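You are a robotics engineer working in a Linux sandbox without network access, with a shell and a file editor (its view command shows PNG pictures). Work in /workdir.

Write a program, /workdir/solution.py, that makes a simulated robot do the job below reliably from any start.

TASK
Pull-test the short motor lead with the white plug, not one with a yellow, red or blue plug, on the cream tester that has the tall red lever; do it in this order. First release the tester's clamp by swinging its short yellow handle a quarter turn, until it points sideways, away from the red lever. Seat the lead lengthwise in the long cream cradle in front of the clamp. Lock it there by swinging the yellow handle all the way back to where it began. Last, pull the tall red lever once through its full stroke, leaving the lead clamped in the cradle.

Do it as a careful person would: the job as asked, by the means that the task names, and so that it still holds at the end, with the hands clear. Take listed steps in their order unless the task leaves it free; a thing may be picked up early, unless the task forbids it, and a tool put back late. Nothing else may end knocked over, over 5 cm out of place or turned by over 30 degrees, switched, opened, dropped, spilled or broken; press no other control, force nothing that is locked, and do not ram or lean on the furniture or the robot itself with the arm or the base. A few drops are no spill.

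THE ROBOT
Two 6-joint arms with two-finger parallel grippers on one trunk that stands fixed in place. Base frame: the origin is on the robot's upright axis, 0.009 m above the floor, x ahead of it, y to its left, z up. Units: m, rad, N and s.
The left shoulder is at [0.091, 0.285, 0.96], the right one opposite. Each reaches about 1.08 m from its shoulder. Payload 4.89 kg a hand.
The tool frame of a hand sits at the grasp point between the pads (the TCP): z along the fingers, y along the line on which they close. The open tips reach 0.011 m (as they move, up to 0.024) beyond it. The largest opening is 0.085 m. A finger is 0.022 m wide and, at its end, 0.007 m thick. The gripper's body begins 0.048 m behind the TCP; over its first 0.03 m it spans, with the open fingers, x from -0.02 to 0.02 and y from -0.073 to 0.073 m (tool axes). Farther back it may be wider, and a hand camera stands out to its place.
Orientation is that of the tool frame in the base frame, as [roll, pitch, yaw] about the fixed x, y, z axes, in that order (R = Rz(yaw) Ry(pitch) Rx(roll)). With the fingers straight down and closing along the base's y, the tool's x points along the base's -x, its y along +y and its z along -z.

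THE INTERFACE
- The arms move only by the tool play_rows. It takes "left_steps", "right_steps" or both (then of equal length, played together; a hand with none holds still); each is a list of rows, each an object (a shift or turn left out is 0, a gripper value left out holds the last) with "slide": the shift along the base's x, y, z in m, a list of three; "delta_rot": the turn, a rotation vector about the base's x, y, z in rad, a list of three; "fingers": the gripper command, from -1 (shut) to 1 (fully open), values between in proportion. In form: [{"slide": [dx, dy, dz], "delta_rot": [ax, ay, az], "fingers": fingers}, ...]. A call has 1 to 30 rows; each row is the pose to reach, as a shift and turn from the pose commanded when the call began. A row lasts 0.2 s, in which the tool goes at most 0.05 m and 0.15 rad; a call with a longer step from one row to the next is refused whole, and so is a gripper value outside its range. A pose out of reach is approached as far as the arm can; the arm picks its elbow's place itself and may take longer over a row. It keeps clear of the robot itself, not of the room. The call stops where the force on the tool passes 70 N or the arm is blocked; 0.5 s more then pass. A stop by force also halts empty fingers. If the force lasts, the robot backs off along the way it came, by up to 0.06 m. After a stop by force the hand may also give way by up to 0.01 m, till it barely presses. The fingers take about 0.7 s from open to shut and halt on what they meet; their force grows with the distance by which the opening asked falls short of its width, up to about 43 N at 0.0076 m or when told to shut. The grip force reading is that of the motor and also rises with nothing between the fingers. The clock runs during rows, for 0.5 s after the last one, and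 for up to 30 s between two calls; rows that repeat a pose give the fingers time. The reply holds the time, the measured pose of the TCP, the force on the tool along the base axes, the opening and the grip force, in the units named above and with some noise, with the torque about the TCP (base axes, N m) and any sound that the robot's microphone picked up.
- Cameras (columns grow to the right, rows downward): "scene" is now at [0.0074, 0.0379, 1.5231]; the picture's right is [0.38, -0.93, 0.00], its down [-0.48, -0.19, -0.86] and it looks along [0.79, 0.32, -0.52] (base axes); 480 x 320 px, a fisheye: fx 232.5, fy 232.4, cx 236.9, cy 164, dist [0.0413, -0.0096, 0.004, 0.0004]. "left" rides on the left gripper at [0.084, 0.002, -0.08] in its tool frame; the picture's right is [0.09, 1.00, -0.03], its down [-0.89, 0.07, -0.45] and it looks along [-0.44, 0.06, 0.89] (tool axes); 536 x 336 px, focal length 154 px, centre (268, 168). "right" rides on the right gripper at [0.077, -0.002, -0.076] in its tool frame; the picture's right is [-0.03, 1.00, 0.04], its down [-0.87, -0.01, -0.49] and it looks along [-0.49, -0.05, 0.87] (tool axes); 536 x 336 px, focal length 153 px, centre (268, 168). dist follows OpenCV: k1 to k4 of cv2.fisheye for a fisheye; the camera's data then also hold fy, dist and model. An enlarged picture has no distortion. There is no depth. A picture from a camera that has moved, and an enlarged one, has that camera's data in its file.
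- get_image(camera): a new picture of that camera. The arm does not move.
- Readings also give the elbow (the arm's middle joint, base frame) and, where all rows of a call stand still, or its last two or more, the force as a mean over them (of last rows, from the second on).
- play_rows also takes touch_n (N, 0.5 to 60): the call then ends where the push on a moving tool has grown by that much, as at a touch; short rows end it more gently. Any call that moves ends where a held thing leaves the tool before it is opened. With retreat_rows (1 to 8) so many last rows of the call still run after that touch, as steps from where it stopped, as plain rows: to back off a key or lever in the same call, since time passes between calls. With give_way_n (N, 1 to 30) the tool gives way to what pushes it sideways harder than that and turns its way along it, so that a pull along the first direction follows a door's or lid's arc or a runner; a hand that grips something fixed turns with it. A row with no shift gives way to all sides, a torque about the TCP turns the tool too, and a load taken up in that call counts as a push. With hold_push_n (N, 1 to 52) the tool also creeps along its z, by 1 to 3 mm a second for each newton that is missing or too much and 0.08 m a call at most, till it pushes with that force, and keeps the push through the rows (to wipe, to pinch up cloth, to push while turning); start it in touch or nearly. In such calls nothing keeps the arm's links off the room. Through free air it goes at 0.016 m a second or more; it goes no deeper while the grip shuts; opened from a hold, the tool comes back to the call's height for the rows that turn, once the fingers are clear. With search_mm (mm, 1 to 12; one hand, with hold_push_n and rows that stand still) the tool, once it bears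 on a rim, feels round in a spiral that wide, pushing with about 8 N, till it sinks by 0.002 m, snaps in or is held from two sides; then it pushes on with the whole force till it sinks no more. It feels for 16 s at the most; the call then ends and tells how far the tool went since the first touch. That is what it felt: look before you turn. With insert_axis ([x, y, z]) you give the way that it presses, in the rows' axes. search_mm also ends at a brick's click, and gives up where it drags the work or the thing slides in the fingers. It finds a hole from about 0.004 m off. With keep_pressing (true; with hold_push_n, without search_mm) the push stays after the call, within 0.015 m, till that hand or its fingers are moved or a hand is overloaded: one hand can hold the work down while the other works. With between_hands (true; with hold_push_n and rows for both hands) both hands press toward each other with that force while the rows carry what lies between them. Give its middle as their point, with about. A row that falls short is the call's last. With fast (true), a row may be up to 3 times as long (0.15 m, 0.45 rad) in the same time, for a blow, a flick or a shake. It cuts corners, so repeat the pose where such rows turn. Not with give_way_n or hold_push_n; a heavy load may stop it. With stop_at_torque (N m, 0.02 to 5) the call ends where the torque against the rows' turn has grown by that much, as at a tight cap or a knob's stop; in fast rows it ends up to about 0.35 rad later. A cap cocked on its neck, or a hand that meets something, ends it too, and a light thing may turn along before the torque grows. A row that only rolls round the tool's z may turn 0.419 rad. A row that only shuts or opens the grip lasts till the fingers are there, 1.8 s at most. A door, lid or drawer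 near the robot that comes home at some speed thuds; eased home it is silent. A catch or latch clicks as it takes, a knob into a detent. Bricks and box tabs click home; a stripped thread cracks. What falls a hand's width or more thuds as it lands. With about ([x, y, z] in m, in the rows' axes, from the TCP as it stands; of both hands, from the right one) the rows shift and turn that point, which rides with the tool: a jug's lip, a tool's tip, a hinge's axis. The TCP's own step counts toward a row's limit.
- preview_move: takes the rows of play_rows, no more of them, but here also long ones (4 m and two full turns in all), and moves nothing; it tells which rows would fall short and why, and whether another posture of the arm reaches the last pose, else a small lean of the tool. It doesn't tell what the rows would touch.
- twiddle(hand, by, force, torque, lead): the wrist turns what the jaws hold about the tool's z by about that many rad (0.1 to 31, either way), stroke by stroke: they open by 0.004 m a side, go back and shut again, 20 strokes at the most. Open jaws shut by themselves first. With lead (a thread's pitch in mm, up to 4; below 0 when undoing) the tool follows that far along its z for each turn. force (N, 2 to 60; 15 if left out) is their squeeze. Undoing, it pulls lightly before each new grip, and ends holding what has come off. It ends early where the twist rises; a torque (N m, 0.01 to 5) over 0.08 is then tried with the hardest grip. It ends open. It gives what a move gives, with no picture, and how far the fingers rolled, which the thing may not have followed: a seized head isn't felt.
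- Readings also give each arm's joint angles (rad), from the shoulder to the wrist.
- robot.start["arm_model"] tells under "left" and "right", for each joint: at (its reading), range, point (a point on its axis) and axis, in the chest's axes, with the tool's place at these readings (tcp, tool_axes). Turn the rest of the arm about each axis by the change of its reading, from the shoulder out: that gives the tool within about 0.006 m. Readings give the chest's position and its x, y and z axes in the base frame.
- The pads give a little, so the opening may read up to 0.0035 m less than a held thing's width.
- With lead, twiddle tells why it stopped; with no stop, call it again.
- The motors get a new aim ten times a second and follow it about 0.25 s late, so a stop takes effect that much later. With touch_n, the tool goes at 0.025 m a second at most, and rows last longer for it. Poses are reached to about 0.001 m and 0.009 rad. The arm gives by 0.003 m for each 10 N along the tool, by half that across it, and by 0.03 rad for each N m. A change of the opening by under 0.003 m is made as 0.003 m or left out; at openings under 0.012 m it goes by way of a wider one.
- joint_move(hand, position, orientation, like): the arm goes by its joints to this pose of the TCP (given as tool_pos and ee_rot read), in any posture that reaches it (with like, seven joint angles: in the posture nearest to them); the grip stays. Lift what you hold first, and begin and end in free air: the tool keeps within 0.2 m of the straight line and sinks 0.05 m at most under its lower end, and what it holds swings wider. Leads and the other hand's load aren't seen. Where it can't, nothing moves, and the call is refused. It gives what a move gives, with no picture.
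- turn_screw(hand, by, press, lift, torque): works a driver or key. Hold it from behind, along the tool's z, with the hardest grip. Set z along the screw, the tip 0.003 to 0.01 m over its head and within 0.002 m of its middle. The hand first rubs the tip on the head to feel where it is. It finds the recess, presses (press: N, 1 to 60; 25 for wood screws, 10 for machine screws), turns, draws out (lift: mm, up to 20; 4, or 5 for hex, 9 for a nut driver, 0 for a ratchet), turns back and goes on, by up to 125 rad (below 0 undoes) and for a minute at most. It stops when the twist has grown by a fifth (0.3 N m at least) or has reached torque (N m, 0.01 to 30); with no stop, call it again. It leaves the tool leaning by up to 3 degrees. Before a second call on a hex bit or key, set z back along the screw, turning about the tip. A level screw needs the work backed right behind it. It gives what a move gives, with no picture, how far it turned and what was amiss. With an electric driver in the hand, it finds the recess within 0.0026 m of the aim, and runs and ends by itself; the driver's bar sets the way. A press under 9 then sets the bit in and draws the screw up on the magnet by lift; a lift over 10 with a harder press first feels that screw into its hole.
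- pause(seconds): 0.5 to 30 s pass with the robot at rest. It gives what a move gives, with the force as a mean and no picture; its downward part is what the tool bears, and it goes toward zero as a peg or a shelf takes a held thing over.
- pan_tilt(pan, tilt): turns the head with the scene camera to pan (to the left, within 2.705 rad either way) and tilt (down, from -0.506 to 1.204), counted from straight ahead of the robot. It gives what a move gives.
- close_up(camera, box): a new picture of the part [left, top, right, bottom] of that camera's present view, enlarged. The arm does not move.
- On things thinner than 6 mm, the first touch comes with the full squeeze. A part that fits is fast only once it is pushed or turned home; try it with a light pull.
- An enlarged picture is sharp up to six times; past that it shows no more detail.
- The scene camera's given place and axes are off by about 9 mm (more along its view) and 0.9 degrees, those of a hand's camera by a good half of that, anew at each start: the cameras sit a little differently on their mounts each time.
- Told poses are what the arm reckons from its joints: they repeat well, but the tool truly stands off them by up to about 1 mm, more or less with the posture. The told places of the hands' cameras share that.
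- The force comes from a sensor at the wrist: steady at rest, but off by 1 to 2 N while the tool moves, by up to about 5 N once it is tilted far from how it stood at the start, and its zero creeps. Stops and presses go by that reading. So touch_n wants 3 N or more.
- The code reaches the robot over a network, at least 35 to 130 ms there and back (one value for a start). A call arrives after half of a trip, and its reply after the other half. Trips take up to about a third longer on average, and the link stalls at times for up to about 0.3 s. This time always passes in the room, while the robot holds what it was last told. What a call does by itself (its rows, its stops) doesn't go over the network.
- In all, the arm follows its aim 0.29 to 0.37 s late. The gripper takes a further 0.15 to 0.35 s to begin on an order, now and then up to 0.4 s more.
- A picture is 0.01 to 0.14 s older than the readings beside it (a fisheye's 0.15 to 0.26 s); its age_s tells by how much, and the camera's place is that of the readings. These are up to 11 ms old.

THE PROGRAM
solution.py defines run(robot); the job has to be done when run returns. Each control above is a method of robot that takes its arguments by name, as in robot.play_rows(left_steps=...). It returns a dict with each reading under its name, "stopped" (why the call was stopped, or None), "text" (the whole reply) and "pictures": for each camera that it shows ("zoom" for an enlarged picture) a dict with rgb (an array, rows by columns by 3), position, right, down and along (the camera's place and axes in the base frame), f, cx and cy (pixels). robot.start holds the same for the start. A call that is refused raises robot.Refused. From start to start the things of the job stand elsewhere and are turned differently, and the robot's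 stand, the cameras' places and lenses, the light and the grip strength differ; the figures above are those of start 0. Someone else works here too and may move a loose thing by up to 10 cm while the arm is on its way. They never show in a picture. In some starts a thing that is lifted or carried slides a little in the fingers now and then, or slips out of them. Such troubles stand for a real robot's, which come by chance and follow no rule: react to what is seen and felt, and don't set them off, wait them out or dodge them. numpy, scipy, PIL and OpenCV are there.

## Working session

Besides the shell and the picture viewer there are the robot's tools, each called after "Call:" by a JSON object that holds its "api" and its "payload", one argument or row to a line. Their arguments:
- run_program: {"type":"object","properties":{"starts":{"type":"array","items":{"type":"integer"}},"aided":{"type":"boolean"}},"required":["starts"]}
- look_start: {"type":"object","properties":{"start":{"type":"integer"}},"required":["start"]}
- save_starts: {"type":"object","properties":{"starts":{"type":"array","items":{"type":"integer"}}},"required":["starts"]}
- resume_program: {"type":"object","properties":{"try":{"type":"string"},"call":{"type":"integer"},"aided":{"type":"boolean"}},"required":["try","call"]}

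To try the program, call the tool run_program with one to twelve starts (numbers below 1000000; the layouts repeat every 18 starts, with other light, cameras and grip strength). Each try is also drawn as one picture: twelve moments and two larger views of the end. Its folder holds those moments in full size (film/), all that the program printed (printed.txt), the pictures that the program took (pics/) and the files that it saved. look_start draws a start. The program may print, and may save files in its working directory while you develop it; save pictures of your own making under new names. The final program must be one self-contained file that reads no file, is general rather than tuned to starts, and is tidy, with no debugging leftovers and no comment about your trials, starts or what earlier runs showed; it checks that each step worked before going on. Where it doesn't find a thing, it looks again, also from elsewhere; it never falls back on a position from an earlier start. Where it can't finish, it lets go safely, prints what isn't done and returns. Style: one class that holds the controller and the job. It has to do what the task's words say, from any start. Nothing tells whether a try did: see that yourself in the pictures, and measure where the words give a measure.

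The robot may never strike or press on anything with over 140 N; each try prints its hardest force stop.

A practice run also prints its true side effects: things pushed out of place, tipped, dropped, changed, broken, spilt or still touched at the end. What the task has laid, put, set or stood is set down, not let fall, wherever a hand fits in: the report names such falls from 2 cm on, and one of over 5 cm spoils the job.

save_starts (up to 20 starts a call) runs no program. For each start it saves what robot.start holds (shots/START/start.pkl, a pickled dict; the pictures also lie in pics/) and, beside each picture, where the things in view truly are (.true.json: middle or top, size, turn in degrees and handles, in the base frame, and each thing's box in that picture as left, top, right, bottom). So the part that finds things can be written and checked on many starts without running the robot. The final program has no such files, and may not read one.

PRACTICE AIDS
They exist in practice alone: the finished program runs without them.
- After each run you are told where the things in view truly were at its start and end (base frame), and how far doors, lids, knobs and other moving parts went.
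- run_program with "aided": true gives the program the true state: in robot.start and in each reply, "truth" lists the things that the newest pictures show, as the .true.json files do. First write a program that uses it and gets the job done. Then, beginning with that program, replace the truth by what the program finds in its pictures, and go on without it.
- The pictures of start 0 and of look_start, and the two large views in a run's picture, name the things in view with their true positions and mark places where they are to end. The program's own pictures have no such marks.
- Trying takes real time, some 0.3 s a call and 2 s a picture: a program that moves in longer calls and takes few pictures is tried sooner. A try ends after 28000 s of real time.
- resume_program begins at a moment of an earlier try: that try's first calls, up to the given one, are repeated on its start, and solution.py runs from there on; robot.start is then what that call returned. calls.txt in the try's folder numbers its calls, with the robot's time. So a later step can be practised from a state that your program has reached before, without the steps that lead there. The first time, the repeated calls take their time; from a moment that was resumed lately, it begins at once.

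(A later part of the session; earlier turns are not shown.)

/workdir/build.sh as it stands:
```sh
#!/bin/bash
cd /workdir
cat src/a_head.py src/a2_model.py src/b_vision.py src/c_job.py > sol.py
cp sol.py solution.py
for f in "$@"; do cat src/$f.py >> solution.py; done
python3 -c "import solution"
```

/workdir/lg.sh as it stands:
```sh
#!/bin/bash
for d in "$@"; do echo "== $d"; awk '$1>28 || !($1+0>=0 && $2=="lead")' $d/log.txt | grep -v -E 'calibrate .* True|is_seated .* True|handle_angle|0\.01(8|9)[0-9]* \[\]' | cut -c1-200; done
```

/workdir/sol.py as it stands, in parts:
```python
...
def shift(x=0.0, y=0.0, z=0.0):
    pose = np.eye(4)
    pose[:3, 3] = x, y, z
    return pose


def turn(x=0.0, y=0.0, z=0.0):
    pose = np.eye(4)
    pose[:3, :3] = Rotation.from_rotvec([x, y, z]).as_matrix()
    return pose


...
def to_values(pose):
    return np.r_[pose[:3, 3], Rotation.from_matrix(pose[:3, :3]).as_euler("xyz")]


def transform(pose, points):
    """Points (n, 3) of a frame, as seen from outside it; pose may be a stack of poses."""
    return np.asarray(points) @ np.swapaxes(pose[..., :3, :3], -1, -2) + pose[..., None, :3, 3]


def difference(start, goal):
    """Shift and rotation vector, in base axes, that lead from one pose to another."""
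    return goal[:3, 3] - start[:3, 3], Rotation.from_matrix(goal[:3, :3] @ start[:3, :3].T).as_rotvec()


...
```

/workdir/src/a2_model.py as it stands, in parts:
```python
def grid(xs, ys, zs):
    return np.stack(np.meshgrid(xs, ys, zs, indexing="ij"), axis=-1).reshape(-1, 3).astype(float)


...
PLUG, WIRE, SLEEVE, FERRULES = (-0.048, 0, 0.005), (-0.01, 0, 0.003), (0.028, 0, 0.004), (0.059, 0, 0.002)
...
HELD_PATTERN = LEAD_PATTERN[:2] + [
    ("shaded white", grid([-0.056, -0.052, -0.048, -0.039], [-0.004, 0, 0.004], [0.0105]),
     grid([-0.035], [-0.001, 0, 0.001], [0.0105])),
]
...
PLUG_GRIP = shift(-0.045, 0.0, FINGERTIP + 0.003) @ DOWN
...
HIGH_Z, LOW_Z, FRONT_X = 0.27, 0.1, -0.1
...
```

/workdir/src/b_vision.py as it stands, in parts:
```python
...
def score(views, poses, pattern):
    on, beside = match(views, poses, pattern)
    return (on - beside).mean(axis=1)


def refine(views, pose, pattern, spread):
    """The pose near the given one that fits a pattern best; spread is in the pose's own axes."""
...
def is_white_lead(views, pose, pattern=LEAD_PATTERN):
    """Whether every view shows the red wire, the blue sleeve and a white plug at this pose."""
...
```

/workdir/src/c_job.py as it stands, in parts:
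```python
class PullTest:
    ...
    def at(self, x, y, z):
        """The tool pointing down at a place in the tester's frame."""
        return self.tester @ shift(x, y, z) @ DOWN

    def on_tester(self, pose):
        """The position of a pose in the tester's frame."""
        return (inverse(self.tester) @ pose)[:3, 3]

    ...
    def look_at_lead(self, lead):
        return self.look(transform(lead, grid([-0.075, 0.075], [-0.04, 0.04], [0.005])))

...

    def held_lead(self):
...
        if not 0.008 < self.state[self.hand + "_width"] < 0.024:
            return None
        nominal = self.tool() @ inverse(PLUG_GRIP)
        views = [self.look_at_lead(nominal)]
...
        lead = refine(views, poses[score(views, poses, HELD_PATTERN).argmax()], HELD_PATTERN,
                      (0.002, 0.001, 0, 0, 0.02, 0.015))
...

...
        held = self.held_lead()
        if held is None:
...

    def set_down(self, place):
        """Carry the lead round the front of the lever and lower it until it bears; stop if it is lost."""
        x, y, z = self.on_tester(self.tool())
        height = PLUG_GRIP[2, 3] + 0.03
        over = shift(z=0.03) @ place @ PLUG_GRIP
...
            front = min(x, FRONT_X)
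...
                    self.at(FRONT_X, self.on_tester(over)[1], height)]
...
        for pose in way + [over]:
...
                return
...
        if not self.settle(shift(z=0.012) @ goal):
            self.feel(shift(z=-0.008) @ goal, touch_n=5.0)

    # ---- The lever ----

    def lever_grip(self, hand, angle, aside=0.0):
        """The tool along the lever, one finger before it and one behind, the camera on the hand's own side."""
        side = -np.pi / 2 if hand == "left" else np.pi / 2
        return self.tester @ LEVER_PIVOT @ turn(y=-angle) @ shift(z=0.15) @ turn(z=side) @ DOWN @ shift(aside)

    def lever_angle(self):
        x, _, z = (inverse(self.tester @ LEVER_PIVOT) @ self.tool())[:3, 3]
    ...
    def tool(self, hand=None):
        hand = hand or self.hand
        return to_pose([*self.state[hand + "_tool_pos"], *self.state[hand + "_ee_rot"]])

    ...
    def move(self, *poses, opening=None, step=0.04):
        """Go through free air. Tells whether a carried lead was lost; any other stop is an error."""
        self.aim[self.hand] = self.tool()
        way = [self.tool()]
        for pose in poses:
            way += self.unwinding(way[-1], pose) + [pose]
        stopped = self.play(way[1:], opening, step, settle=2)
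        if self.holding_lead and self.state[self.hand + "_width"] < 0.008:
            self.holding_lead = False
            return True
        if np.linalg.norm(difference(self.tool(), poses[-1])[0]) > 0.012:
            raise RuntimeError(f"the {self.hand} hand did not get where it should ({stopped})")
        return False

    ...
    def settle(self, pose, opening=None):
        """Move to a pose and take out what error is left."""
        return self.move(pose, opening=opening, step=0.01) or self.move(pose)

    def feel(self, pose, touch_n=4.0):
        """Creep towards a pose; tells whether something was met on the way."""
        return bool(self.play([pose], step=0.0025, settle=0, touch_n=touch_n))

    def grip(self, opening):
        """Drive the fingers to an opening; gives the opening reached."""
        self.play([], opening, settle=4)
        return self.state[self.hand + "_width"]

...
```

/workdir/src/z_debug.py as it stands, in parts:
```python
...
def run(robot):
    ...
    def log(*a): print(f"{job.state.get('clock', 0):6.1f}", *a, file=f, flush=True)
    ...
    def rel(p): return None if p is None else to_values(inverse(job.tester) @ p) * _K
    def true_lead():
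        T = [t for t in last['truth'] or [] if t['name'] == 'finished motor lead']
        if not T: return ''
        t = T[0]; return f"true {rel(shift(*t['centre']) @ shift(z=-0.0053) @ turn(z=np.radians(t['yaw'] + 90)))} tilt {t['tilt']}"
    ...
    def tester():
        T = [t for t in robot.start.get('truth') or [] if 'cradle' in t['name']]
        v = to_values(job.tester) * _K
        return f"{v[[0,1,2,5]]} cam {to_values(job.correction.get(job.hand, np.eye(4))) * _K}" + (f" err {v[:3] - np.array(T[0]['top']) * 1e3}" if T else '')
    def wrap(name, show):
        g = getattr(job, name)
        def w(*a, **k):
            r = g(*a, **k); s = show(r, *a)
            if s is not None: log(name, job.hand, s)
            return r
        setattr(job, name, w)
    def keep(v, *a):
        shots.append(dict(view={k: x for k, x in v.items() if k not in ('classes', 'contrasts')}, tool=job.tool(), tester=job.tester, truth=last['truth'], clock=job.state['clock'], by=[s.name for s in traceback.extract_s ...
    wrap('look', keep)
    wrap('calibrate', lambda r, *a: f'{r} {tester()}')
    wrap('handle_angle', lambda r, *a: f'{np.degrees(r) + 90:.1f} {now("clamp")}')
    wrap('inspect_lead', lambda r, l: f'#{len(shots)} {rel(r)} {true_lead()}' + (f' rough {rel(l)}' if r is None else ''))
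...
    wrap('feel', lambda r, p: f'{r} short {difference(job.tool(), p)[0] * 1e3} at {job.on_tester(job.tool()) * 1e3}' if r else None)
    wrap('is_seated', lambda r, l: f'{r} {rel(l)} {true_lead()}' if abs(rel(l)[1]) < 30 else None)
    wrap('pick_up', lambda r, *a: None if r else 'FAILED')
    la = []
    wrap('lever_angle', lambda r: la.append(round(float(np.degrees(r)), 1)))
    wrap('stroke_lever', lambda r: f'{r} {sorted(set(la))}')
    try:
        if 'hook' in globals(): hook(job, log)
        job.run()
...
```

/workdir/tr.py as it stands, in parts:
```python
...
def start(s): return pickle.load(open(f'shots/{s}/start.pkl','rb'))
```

```bash
cd /workdir && python3 - <<'E'
p='src/c_job.py'; s=open(p).read()
a=s.index("    def held_lead(self):"); b=s.index("    # ---- The lever ----")
s=s[:a]+'''    def held_lead(self):
        """The lead's pose in the tool's frame, or None if the fingers are not seen to hold the white plug."""
        if not 0.008 < self.state[self.hand + "_width"] < 0.024:
            return None
        nominal = self.tool() @ inverse(PLUG_GRIP)
        views = [self.look_at_lead(nominal)]
        slips = grid(np.arange(-0.014, 0.015, 0.002), [-0.0015, 0.0, 0.0015], np.arange(-0.4, 0.6, 0.02))
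        poses = np.array([nominal @ shift(PLUG[0] + x, y) @ turn(y=pitch) @ shift(-PLUG[0]) for x, y, pitch in slips])
        lead = refine(views, poses[score(views, poses, HELD_PATTERN).argmax()], HELD_PATTERN,
                      (0.002, 0.001, 0, 0, 0.02, 0.015))
        return inverse(self.tool()) @ lead if is_white_lead(views, lead, HELD_PATTERN) else None

    def slip(self):
        """How far the plug has slid forward in the fingers, and by what angle the lead droops."""
        held = self.held_lead()
        if held is None:
            return 0.0, 0.0
        lead = PLUG_GRIP @ held
        return transform(lead, [PLUG])[0, 0] - PLUG[0], to_values(lead)[4]

    def set_down(self, place):
        """Carry the lead round the front of the lever and lower it until it bears; stop if it is lost."""
        x, y, z = self.on_tester(self.tool())
        height = PLUG_GRIP[2, 3] + 0.03
        over = shift(z=0.03) @ place @ PLUG_GRIP
        way = [shift(z=height - z) @ self.tool()]
        if np.linalg.norm(np.concatenate(difference(way[0], over)) * [1, 1, 0, 0, 0, 0.1]) > 0.03:
            front = min(x, FRONT_X)
            way += [shift(*self.tester[:3, 0] * (front - x)) @ way[0], self.at(front, np.clip(y, 0.04, 0.24), height),
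                    self.at(FRONT_X, self.on_tester(over)[1], height)]
        ahead = droop = 0.0
        for pose in way + [over]:
            if self.move(shift(z=0.1 * np.sin(max(droop, 0.0))) @ pose, step=0.02):
                return
            ahead, droop = self.slip()
        ahead, droop = ahead - np.clip(ahead, -0.002, 0.002), droop - np.clip(droop, -0.03, 0.03)
        goal = place @ shift(PLUG[0] - ahead) @ turn(y=-np.clip(droop, -0.2, 0.2)) @ shift(-PLUG[0]) @ PLUG_GRIP
        if not self.settle(shift(z=0.012) @ goal):
            self.feel(shift(z=-0.008) @ goal, touch_n=5.0)

'''+s[b:]
s=s.replace('''self.state[self.hand + "_width"] < 0.002:''','''self.state[self.hand + "_width"] < 0.008:''')
open(p,'w').write(s)
p='src/z_debug.py'; s=open(p).read()
a=s.index("    wrap('held_lead'"); b=s.index("    wrap('feel'")
s=s[:a]+'''    wrap('held_lead', lambda r, *a: f'#{len(shots)} w {job.state[job.hand + "_width"]} None' if r is None else None)
    wrap('slip', lambda r: f'#{len(shots)} {r[0] * 1e3:.1f} mm {r[1] * 57.3:.1f} deg' if abs(r[0]) > 0.003 or abs(r[1]) > 0.04 else None)
'''+s[b:]
s=s.replace("f'#{len(shots)} rough {rel(l)} -> {rel(r)} {true_lead()}'","f'#{len(shots)} {rel(r)} {true_lead()}' + (f' rough {rel(l)}' if r is None else '')")
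open(p,'w').write(s)
E
./build.sh z_debug
```

```text
(no output)
```

Call:
{"api": "run_program", "payload": {
  "starts": [1020,1021,1023,1024,5011,77777]
}}

```text
start 1020: the program ran to its end; ended at 245 s after 119 calls; force stops 0; side effects: none; picture: runs/013_start1020/film.png
truly, at the start (base frame, m): pull tester clamp middle [0.812, -0.143, 0.874], turned to 90.0 degrees (shut 0.0, open 90.0); finished motor lead middle [0.71, 0.171, 0.787], turned -93.0 degrees; pull tester cradle top [0.677, -0.131, 0.843], turned -95.0 degrees; pull tester lever middle [0.755, -0.032, 0.954], turned to -0.0 degrees (shut 0.0, open 60.0); crimped motor lead middle [0.501, 0.115, 0.787], turned -92.0 degrees; crimped motor lead middle [0.503, 0.161, 0.787], turned -95.0 degrees; sleeved lead tray middle [0.506, 0.184, 0.785], turned -94.0 degrees; finished motor lead middle [0.711, 0.088, 0.787], turned -91.0 degrees; finished motor lead middle [0.713, 0.135, 0.787], turned -91.0 degrees; crimped motor lead middle [0.512, 0.25, 0.787], turned -95.0 degrees; pull tester zero button middle [0.559, -0.239, 0.83], slid to -0.0 (shut 0.0, open 0.004); pull tester power switch middle [0.567, -0.145, 0.837], turned to 0.0 degrees (shut 0.0, open 90.0); crimped lead tray middle [0.716, 0.158, 0.785], turned -93.0 degrees; finished motor lead middle [0.722, 0.223, 0.787], turned -91.0 degrees; pull tester jaw middle [0.738, -0.136, 0.85], turned to 92.0 degrees (shut 0.0, open 94.0)
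truly, at the end (base frame, m): pull tester clamp middle [0.812, -0.143, 0.874], turned to 89.5 degrees (shut 0.0, open 90.0); finished motor lead middle [0.678, -0.131, 0.848], turned -95.0 degrees; pull tester cradle top [0.677, -0.131, 0.843], turned -95.0 degrees; pull tester lever middle [0.755, -0.032, 0.954], turned to -0.0 degrees (shut 0.0, open 60.0); pull tester power switch middle [0.567, -0.145, 0.837], turned to 0.0 degrees (shut 0.0, open 90.0); pull tester jaw middle [0.738, -0.136, 0.851], turned to 91.5 degrees (shut 0.0, open 94.0); pull tester zero button middle [0.559, -0.239, 0.83], slid to -0.0 (shut 0.0, open 0.004); finished motor lead middle [0.711, 0.088, 0.787], turned -91.0 degrees; finished motor lead middle [0.713, 0.135, 0.787], turned -91.0 degrees; crimped motor lead middle [0.501, 0.115, 0.787], turned -92.0 degrees; crimped lead tray middle [0.716, 0.158, 0.785], turned -93.0 degrees
truly, parts that move: pull tester clamp turns from 0 (shut) to 90 (open) degrees: 90 at the start, -0 to 90 on the way, 89.5 at the end; pull tester lever turns from 0 (shut) to 60 (open) degrees: -0 at the start, -0 to 60 on the way, -0 at the end; pull tester zero button slides from 0 (shut) to 4 (open) mm: -0 at the start, -0 to -0 on the way, -0 at the end; pull tester power switch turns from 0 (shut) to 90 (open) degrees: 0 at the start, 0 to 0 on the way, 0 at the end; pull tester jaw turns from 0 (shut) to 94 (open) degrees: 92 at the start, -0 to 92 on the way, 91.5 at the end; sleeve heater heat dial turns from 0 (shut) to 100 (open) degrees: 0 at the start, 0 to 0 on the way, 0 at the end; sleeve heater fan turns from 0 (shut) to 360 (open) degrees: 0 at the start, 0 to 0 on the way, 0 at the end
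Done: the lead with the white plug is pull-tested and stays clamped in the cradle.

start 1021: the program ran to its end; ended at 249 s after 120 calls; force stops 0; side effects: none; picture: runs/013_start1021/film.png
truly, at the start (base frame, m): pull tester clamp middle [0.83, -0.076, 0.87], turned to 90.0 degrees (shut 0.0, open 90.0); finished motor lead middle [0.819, 0.271, 0.783], turned -81.0 degrees; pull tester cradle top [0.695, -0.079, 0.839], turned -89.0 degrees; pull tester lever middle [0.762, 0.027, 0.95], turned to -0.0 degrees (shut 0.0, open 60.0); bearing tube middle [0.648, -0.248, 0.87], turned 46.0 degrees; pull tester zero button middle [0.59, -0.199, 0.826], slid to -0.0 (shut 0.0, open 0.004); pull tester power switch middle [0.588, -0.104, 0.832], turned to 0.0 degrees (shut 0.0, open 90.0); crimped motor lead middle [0.596, 0.22, 0.783], turned -94.0 degrees; crimped motor lead middle [0.594, 0.174, 0.783], turned -92.0 degrees; pull tester jaw middle [0.756, -0.078, 0.846], turned to 92.0 degrees (shut 0.0, open 94.0); sleeved lead tray middle [0.598, 0.243, 0.781], turned -94.0 degrees; crimped motor lead middle [0.604, 0.31, 0.783], turned -95.0 degrees
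truly, at the end (base frame, m): pull tester clamp middle [0.83, -0.077, 0.87], turned to 89.3 degrees (shut 0.0, open 90.0); finished motor lead middle [0.694, -0.079, 0.844], turned -88.0 degrees; pull tester cradle top [0.695, -0.079, 0.839], turned -89.0 degrees; pull tester lever middle [0.762, 0.027, 0.95], turned to -0.0 degrees (shut 0.0, open 60.0); pull tester power switch middle [0.588, -0.104, 0.832], turned to 0.0 degrees (shut 0.0, open 90.0); pull tester jaw middle [0.756, -0.078, 0.846], turned to 91.3 degrees (shut 0.0, open 94.0); bearing tube middle [0.648, -0.248, 0.87], turned 46.0 degrees; pull tester zero button middle [0.59, -0.199, 0.826], slid to -0.0 (shut 0.0, open 0.004); crimped motor lead middle [0.594, 0.174, 0.783], turned -92.0 degrees; finished motor lead middle [0.834, 0.172, 0.783], turned -81.0 degrees; shaft tube middle [0.969, -0.209, 0.825], turned 139.0 degrees
truly, parts that move: pull tester clamp turns from 0 (shut) to 90 (open) degrees: 90 at the start, -0 to 90 on the way, 89.3 at the end; pull tester lever turns from 0 (shut) to 60 (open) degrees: -0 at the start, -0 to 60 on the way, -0 at the end; pull tester zero button slides from 0 (shut) to 4 (open) mm: -0 at the start, -0 to -0 on the way, -0 at the end; pull tester power switch turns from 0 (shut) to 90 (open) degrees: 0 at the start, 0 to 0 on the way, 0 at the end; pull tester jaw turns from 0 (shut) to 94 (open) degrees: 92 at the start, -0 to 92 on the way, 91.3 at the end; sleeve heater fan turns from 0 (shut) to 360 (open) degrees: 0 at the start, 0 to 0 on the way, 0 at the end; sleeve heater heat dial turns from 0 (shut) to 100 (open) degrees: 0 at the start, 0 to 0 on the way, 0 at the end; sleeve heater nozzle slides from 0 (shut) to 80 (open) mm: 0 at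 the start, 0 to 0 on the way, 0 at the end
Done: the lead with the white plug is pull-tested and stays clamped in the cradle.

start 1023: the program ran to its end; ended at 196 s after 100 calls; force stops 0; side effects: none; picture: runs/013_start1023/film.png
truly, at the start (base frame, m): pull tester clamp middle [0.716, 0.062, 0.881], turned to 90.0 degrees (shut 0.0, open 90.0); finished motor lead middle [0.655, 0.418, 0.795], turned -88.0 degrees; pull tester cradle top [0.581, 0.064, 0.85], turned -91.0 degrees; pull tester lever middle [0.652, 0.168, 0.961], turned to -0.0 degrees (shut 0.0, open 60.0); pull tester zero button middle [0.472, -0.053, 0.838], slid to -0.0 (shut 0.0, open 0.004); pull tester power switch middle [0.473, 0.042, 0.844], turned to 0.0 degrees (shut 0.0, open 90.0); crimped motor lead middle [0.431, 0.323, 0.795], turned -85.0 degrees; crimped motor lead middle [0.426, 0.368, 0.795], turned -87.0 degrees; pull tester jaw middle [0.642, 0.063, 0.858], turned to 92.0 degrees (shut 0.0, open 94.0); sleeved lead tray middle [0.425, 0.392, 0.792], turned -87.0 degrees; crimped motor lead middle [0.423, 0.459, 0.795], turned -88.0 degrees; finished motor lead middle [0.651, 0.324, 0.795], turned -86.0 degrees; finished motor lead middle [0.648, 0.37, 0.795], turned -85.0 degrees; crimped lead tray middle [0.649, 0.393, 0.792], turned -87.0 degrees; finished motor lead middle [0.648, 0.459, 0.795], turned -86.0 degrees
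truly, at the end (base frame, m): pull tester clamp middle [0.716, 0.062, 0.881], turned to 89.1 degrees (shut 0.0, open 90.0); finished motor lead middle [0.581, 0.064, 0.856], turned -90.0 degrees; pull tester cradle top [0.581, 0.064, 0.85], turned -91.0 degrees; pull tester lever middle [0.652, 0.168, 0.961], turned to -0.0 degrees (shut 0.0, open 60.0); pull tester power switch middle [0.473, 0.042, 0.844], turned to 0.0 degrees (shut 0.0, open 90.0); pull tester jaw middle [0.642, 0.063, 0.858], turned to 91.1 degrees (shut 0.0, open 94.0); pull tester zero button middle [0.472, -0.053, 0.838], slid to -0.0 (shut 0.0, open 0.004); finished motor lead middle [0.651, 0.324, 0.795], turned -86.0 degrees; crimped motor lead middle [0.431, 0.323, 0.795], turned -85.0 degrees; circlip tube middle [0.833, -0.071, 0.836], turned 177.0 degrees
truly, parts that move: pull tester clamp turns from 0 (shut) to 90 (open) degrees: 90 at the start, -0 to 90 on the way, 89.1 at the end; pull tester lever turns from 0 (shut) to 60 (open) degrees: -0 at the start, -0 to 60 on the way, -0 at the end; pull tester zero button slides from 0 (shut) to 4 (open) mm: -0 at the start, -0 to -0 on the way, -0 at the end; pull tester power switch turns from 0 (shut) to 90 (open) degrees: 0 at the start, 0 to 0 on the way, 0 at the end; pull tester jaw turns from 0 (shut) to 94 (open) degrees: 92 at the start, -0 to 92 on the way, 91.1 at the end; sleeve heater heat dial turns from 0 (shut) to 100 (open) degrees: 0 at the start, 0 to 0 on the way, 0 at the end; sleeve heater fan turns from 0 (shut) to 360 (open) degrees: 0 at the start, 0 to 0 on the way, 0 at the end; sleeve heater nozzle slides from 0 (shut) to 80 (open) mm: 0 at the start, 0 to 0 on the way, 0 at the end
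Done: the lead with the white plug is pull-tested and stays clamped in the cradle.

start 1024: the program ran to its end; ended at 193 s after 101 calls; force stops 0; side effects: none; picture: runs/013_start1024/film.png
truly, at the start (base frame, m): pull tester clamp middle [0.791, 0.127, 0.881], turned to 90.0 degrees (shut 0.0, open 90.0); finished motor lead middle [0.661, 0.43, 0.794], turned -85.0 degrees; pull tester cradle top [0.656, 0.123, 0.85], turned -89.0 degrees; pull tester lever middle [0.723, 0.23, 0.961], turned to -0.0 degrees (shut 0.0, open 60.0); pull tester zero button middle [0.551, 0.003, 0.837], slid to -0.0 (shut 0.0, open 0.004); pull tester power switch middle [0.548, 0.098, 0.843], turned to 0.0 degrees (shut 0.0, open 90.0); crimped motor lead middle [0.443, 0.327, 0.794], turned -91.0 degrees; crimped motor lead middle [0.443, 0.374, 0.794], turned -93.0 degrees; sleeved lead tray middle [0.445, 0.397, 0.792], turned -93.0 degrees; pull tester jaw middle [0.717, 0.125, 0.857], turned to 92.0 degrees (shut 0.0, open 94.0)
truly, at the end (base frame, m): pull tester clamp middle [0.791, 0.126, 0.881], turned to 89.4 degrees (shut 0.0, open 90.0); finished motor lead middle [0.657, 0.123, 0.855], turned -89.0 degrees; pull tester cradle top [0.656, 0.123, 0.85], turned -89.0 degrees; pull tester lever middle [0.723, 0.23, 0.961], turned to -0.0 degrees (shut 0.0, open 60.0); pull tester power switch middle [0.548, 0.098, 0.843], turned to 0.0 degrees (shut 0.0, open 90.0); pull tester jaw middle [0.717, 0.125, 0.857], turned to 91.4 degrees (shut 0.0, open 94.0); pull tester zero button middle [0.551, 0.003, 0.837], slid to -0.0 (shut 0.0, open 0.004); finished motor lead middle [0.662, 0.335, 0.794], turned -92.0 degrees; finished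 motor lead middle [0.664, 0.381, 0.794], turned -91.0 degrees; crimped motor lead middle [0.443, 0.327, 0.794], turned -91.0 degrees; shim tube middle [0.915, 0.045, 0.836], turned -81.0 degrees; crimped lead tray middle [0.667, 0.404, 0.792], turned -93.0 degrees
truly, parts that move: pull tester clamp turns from 0 (shut) to 90 (open) degrees: 90 at the start, -0 to 90 on the way, 89.4 at the end; pull tester lever turns from 0 (shut) to 60 (open) degrees: -0 at the start, -0 to 60 on the way, -0 at the end; pull tester zero button slides from 0 (shut) to 4 (open) mm: -0 at the start, -0 to -0 on the way, -0 at the end; pull tester power switch turns from 0 (shut) to 90 (open) degrees: 0 at the start, 0 to 0 on the way, 0 at the end; pull tester jaw turns from 0 (shut) to 94 (open) degrees: 92 at the start, -0 to 92 on the way, 91.4 at the end; sleeve heater heat dial turns from 0 (shut) to 100 (open) degrees: 0 at the start, 0 to 0 on the way, 0 at the end; sleeve heater nozzle slides from 0 (shut) to 80 (open) mm: 0 at the start, 0 to 0 on the way, 0 at the end
Done: the lead with the white plug is pull-tested and stays clamped in the cradle.

start 5011: the program ran to its end; ended at 247 s after 118 calls; force stops 0; side effects: none; picture: runs/013_start5011/film.png
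truly, at the start (base frame, m): pull tester clamp middle [0.849, -0.219, 0.879], turned to 90.0 degrees (shut 0.0, open 90.0); finished motor lead middle [0.815, 0.128, 0.792], turned -79.0 degrees; pull tester cradle top [0.714, -0.229, 0.848], turned -86.0 degrees; pull tester lever middle [0.775, -0.119, 0.959], turned to -0.0 degrees (shut 0.0, open 60.0); crimped motor lead middle [0.6, 0.164, 0.792], turned -89.0 degrees; crimped motor lead middle [0.601, 0.074, 0.792], turned -89.0 degrees; sleeved lead tray middle [0.601, 0.097, 0.79], turned -88.0 degrees; sleeve heater heat dial middle [0.559, 0.373, 0.842], turned to 0.0 degrees (shut 0.0, open 100.0); crimped motor lead middle [0.604, 0.028, 0.792], turned -86.0 degrees; pull tester zero button middle [0.615, -0.354, 0.835], slid to -0.0 (shut 0.0, open 0.004); pull tester power switch middle [0.608, -0.26, 0.842], turned to 0.0 degrees (shut 0.0, open 90.0); sleeve heater fan middle [0.679, 0.53, 1.079], turned to 0.0 degrees (shut 0.0, open 360.0); sleeve heater power switch middle [0.552, 0.468, 0.842], turned to 0.0 degrees (shut 0.0, open 90.0); finished motor lead middle [0.819, 0.167, 0.792], turned -81.0 degrees; sleeve heater nozzle middle [0.706, 0.533, 1.033], slid to 0.0 (shut 0.0, open 0.08); finished motor lead middle [0.826, 0.078, 0.792], turned -81.0 degrees
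truly, at the end (base frame, m): pull tester clamp middle [0.849, -0.219, 0.879], turned to 89.3 degrees (shut 0.0, open 90.0); finished motor lead middle [0.714, -0.229, 0.853], turned -85.0 degrees; pull tester cradle top [0.714, -0.229, 0.848], turned -86.0 degrees; pull tester lever middle [0.775, -0.119, 0.959], turned to -0.0 degrees (shut 0.0, open 60.0); pull tester power switch middle [0.608, -0.26, 0.842], turned to 0.0 degrees (shut 0.0, open 90.0); pull tester jaw middle [0.775, -0.224, 0.856], turned to 91.3 degrees (shut 0.0, open 94.0); pull tester zero button middle [0.615, -0.354, 0.835], slid to -0.0 (shut 0.0, open 0.004); sleeve heater fan middle [0.679, 0.53, 1.079], turned to 0.0 degrees (shut 0.0, open 360.0); sleeve heater nozzle middle [0.706, 0.533, 1.033], slid to 0.0 (shut 0.0, open 0.08); crimped motor lead middle [0.604, 0.028, 0.792], turned -86.0 degrees; shaft tube middle [0.963, -0.347, 0.834], turned 55.0 degrees; finished motor lead middle [0.833, 0.032, 0.792], turned -81.0 degrees
truly, parts that move: pull tester clamp turns from 0 (shut) to 90 (open) degrees: 90 at the start, -0 to 90 on the way, 89.3 at the end; pull tester lever turns from 0 (shut) to 60 (open) degrees: -0 at the start, -0 to 60 on the way, -0 at the end; sleeve heater heat dial turns from 0 (shut) to 100 (open) degrees: 0 at the start, 0 to 0 on the way, 0 at the end; pull tester zero button slides from 0 (shut) to 4 (open) mm: -0 at the start, -0 to -0 on the way, -0 at the end; pull tester power switch turns from 0 (shut) to 90 (open) degrees: 0 at the start, 0 to 0 on the way, 0 at the end; sleeve heater fan turns from 0 (shut) to 360 (open) degrees: 0 at the start, 0 to 0 on the way, 0 at the end; sleeve heater power switch turns from 0 (shut) to 90 (open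) degrees: 0 at the start, 0 to 0 on the way, 0 at the end; sleeve heater nozzle slides from 0 (shut) to 80 (open) mm: 0 at the start, 0 to 0 on the way, 0 at the end
Done: the lead with the white plug is pull-tested and stays clamped in the cradle.

start 77777: the program ran to its end; ended at 237 s after 118 calls; force stops 0; side effects: none; picture: runs/013_start77777/film.png
truly, at the start (base frame, m): pull tester clamp middle [0.844, -0.115, 0.884], turned to 90.0 degrees (shut 0.0, open 90.0); finished motor lead middle [0.79, 0.246, 0.798], turned -81.0 degrees; pull tester cradle top [0.709, -0.128, 0.853], turned -85.0 degrees; pull tester lever middle [0.769, -0.017, 0.964], turned to -0.0 degrees (shut 0.0, open 60.0); shaft tube middle [0.68, -0.32, 0.884], turned 71.0 degrees; crimped motor lead middle [0.586, 0.155, 0.798], turned -86.0 degrees; pull tester zero button middle [0.613, -0.255, 0.841], slid to -0.0 (shut 0.0, open 0.004); crimped motor lead middle [0.591, 0.109, 0.798], turned -83.0 degrees; sleeved lead tray middle [0.584, 0.178, 0.795], turned -85.0 degrees; crimped motor lead middle [0.58, 0.245, 0.798], turned -86.0 degrees; pull tester power switch middle [0.604, -0.16, 0.847], turned to 0.0 degrees (shut 0.0, open 90.0); sleeve heater heat dial middle [0.544, 0.472, 0.847], turned to 0.0 degrees (shut 0.0, open 100.0); finished motor lead middle [0.787, 0.188, 0.798], turned -84.0 degrees; finished motor lead middle [0.791, 0.142, 0.798], turned -85.0 degrees; finished motor lead middle [0.785, 0.277, 0.798], turned -85.0 degrees
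truly, at the end (base frame, m): pull tester clamp middle [0.844, -0.116, 0.884], turned to 89.1 degrees (shut 0.0, open 90.0); finished motor lead middle [0.71, -0.128, 0.859], turned -84.0 degrees; pull tester cradle top [0.709, -0.128, 0.853], turned -85.0 degrees; pull tester lever middle [0.769, -0.017, 0.964], turned to -0.0 degrees (shut 0.0, open 60.0); pull tester power switch middle [0.604, -0.16, 0.847], turned to 0.0 degrees (shut 0.0, open 90.0); pull tester jaw middle [0.77, -0.122, 0.861], turned to 91.1 degrees (shut 0.0, open 94.0); shaft tube middle [0.68, -0.32, 0.884], turned 71.0 degrees; pull tester zero button middle [0.613, -0.255, 0.841], slid to -0.0 (shut 0.0, open 0.004); crimped motor lead middle [0.591, 0.109, 0.798], turned -83.0 degrees; sleeve heater nozzle middle [0.688, 0.634, 1.038], slid to 0.0 (shut 0.0, open 0.08); finished motor lead middle [0.791, 0.142, 0.798], turned -85.0 degrees; crimped motor lead middle [0.586, 0.155, 0.798], turned -86.0 degrees
truly, parts that move: pull tester clamp turns from 0 (shut) to 90 (open) degrees: 90 at the start, -0 to 90 on the way, 89.1 at the end; pull tester lever turns from 0 (shut) to 60 (open) degrees: -0 at the start, -0 to 60 on the way, -0 at the end; pull tester zero button slides from 0 (shut) to 4 (open) mm: -0 at the start, -0 to -0 on the way, -0 at the end; pull tester power switch turns from 0 (shut) to 90 (open) degrees: 0 at the start, 0 to 0 on the way, 0 at the end; sleeve heater heat dial turns from 0 (shut) to 100 (open) degrees: 0 at the start, 0 to 0 on the way, 0 at the end; sleeve heater nozzle slides from 0 (shut) to 80 (open) mm: 0 at the start, 0 to 0 on the way, 0 at the end; pull tester jaw turns from 0 (shut) to 94 (open) degrees: 92 at the start, -0 to 92 on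 the way, 91.1 at the end; sleeve heater power switch turns from 0 (shut) to 90 (open) degrees: 0 at the start, 0 to 0 on the way, 0 at the end
Done: the lead with the white plug is pull-tested and stays clamped in the cradle.
```

```bash
cd /workdir && ./lg.sh runs/013_* | grep -v -E "feel left True|heard: thud"
```

```text
== runs/013_start1020
 102.0 inspect_lead left #15 [  8.4 303.1 -60.6   0.   -0.1   1.8] 
 139.3 inspect_lead left #24 [-0.8  0.4  1.5 -0.   0.1 -0.1] 
 222.8 stroke_lever left True [-0.1, 54.7, 56.8, 58.3, 59.7, 59.9]
== runs/013_start1021
 102.6 inspect_lead left #15 [133.4 347.6 -62.8   0.   -0.8   7.4] 
 141.2 inspect_lead left #24 [-1.8  0.6 -0.2  0.  -0.4 -0. ] 
 226.6 stroke_lever left True [0.1, 55.2, 57.4, 58.7, 60.1, 60.4]
== runs/013_start1023
  70.0 inspect_lead left #10 [ 69.7 355.2 -61.9   0.   -0.5   2.7] 
 107.9 inspect_lead left #19 [ 1.   0.5 -2.   0.  -0.8  0.4] 
 173.9 stroke_lever left True [-0.1, 55.1, 57.5, 58.8, 60.2]
== runs/013_start1024
  68.8 inspect_lead left #10 [ 13.7 306.3 -61.2   0.    0.1   4.3] 
 104.8 inspect_lead left #19 [ 0.8 -0.6  0.4  0.   0.1 -0.7] 
 170.9 stroke_lever left True [-0.1, 54.7, 56.9, 58.3, 59.6, 60.3, 60.5]
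== runs/013_start5011
 103.8 inspect_lead left #15 [128.7 347.7 -61.4   0.   -0.2   6.6] 
 142.9 inspect_lead left #24 [ 1.4 -0.2 -1.9  0.  -1.   0.7] 
 224.0 stroke_lever right True [-0.0, 54.6, 56.8, 58.3, 59.8, 60.2]
== runs/013_start77777
  99.5 inspect_lead left #15 [116.4 364.7 -61.1  -0.   -0.2   3.6] 
 137.4 inspect_lead left #24 [-0.6 -0.4  1.   0.   0.  -0.8] 
 215.1 stroke_lever right True [-0.1, 55.0, 57.4, 58.6, 60.0, 60.1]
```

```bash
cd /workdir && cat > src/y_drop.py <<'E'


def hook(job, log):
    rnd = np.random.default_rng(int(abs(sum(job.robot.start['left_tool_pos']) + job.robot.start['pictures']['left']['position'][0]) * 1e6))
    move = job.move; left = {'n': 2, 'd': rnd.uniform(0.06, 0.5)}
    def staged(*poses, **k):
        if job.holding_lead and left['n'] > 0:
            slide, _ = difference(job.tool(), poses[-1]); L = np.linalg.norm(slide)
            if L > left['d']:
                move(shift(*slide * left['d'] / L) @ job.tool(), **k)
                log('STAGED DROP at', job.on_tester(job.tool()) * 1e3)
                job.grip(0.024); job.grip(0.0); job.holding_lead = False
                left['n'] -= 1; left['d'] = rnd.uniform(0.1, 0.35)
                return True
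            left['d'] -= L
        return move(*poses, **k)
    job.move = staged
    job.pull_lever = lambda: None
    job.check_clamped = lambda: None
E
./build.sh z_debug y_drop
```

```text
(no output)
```

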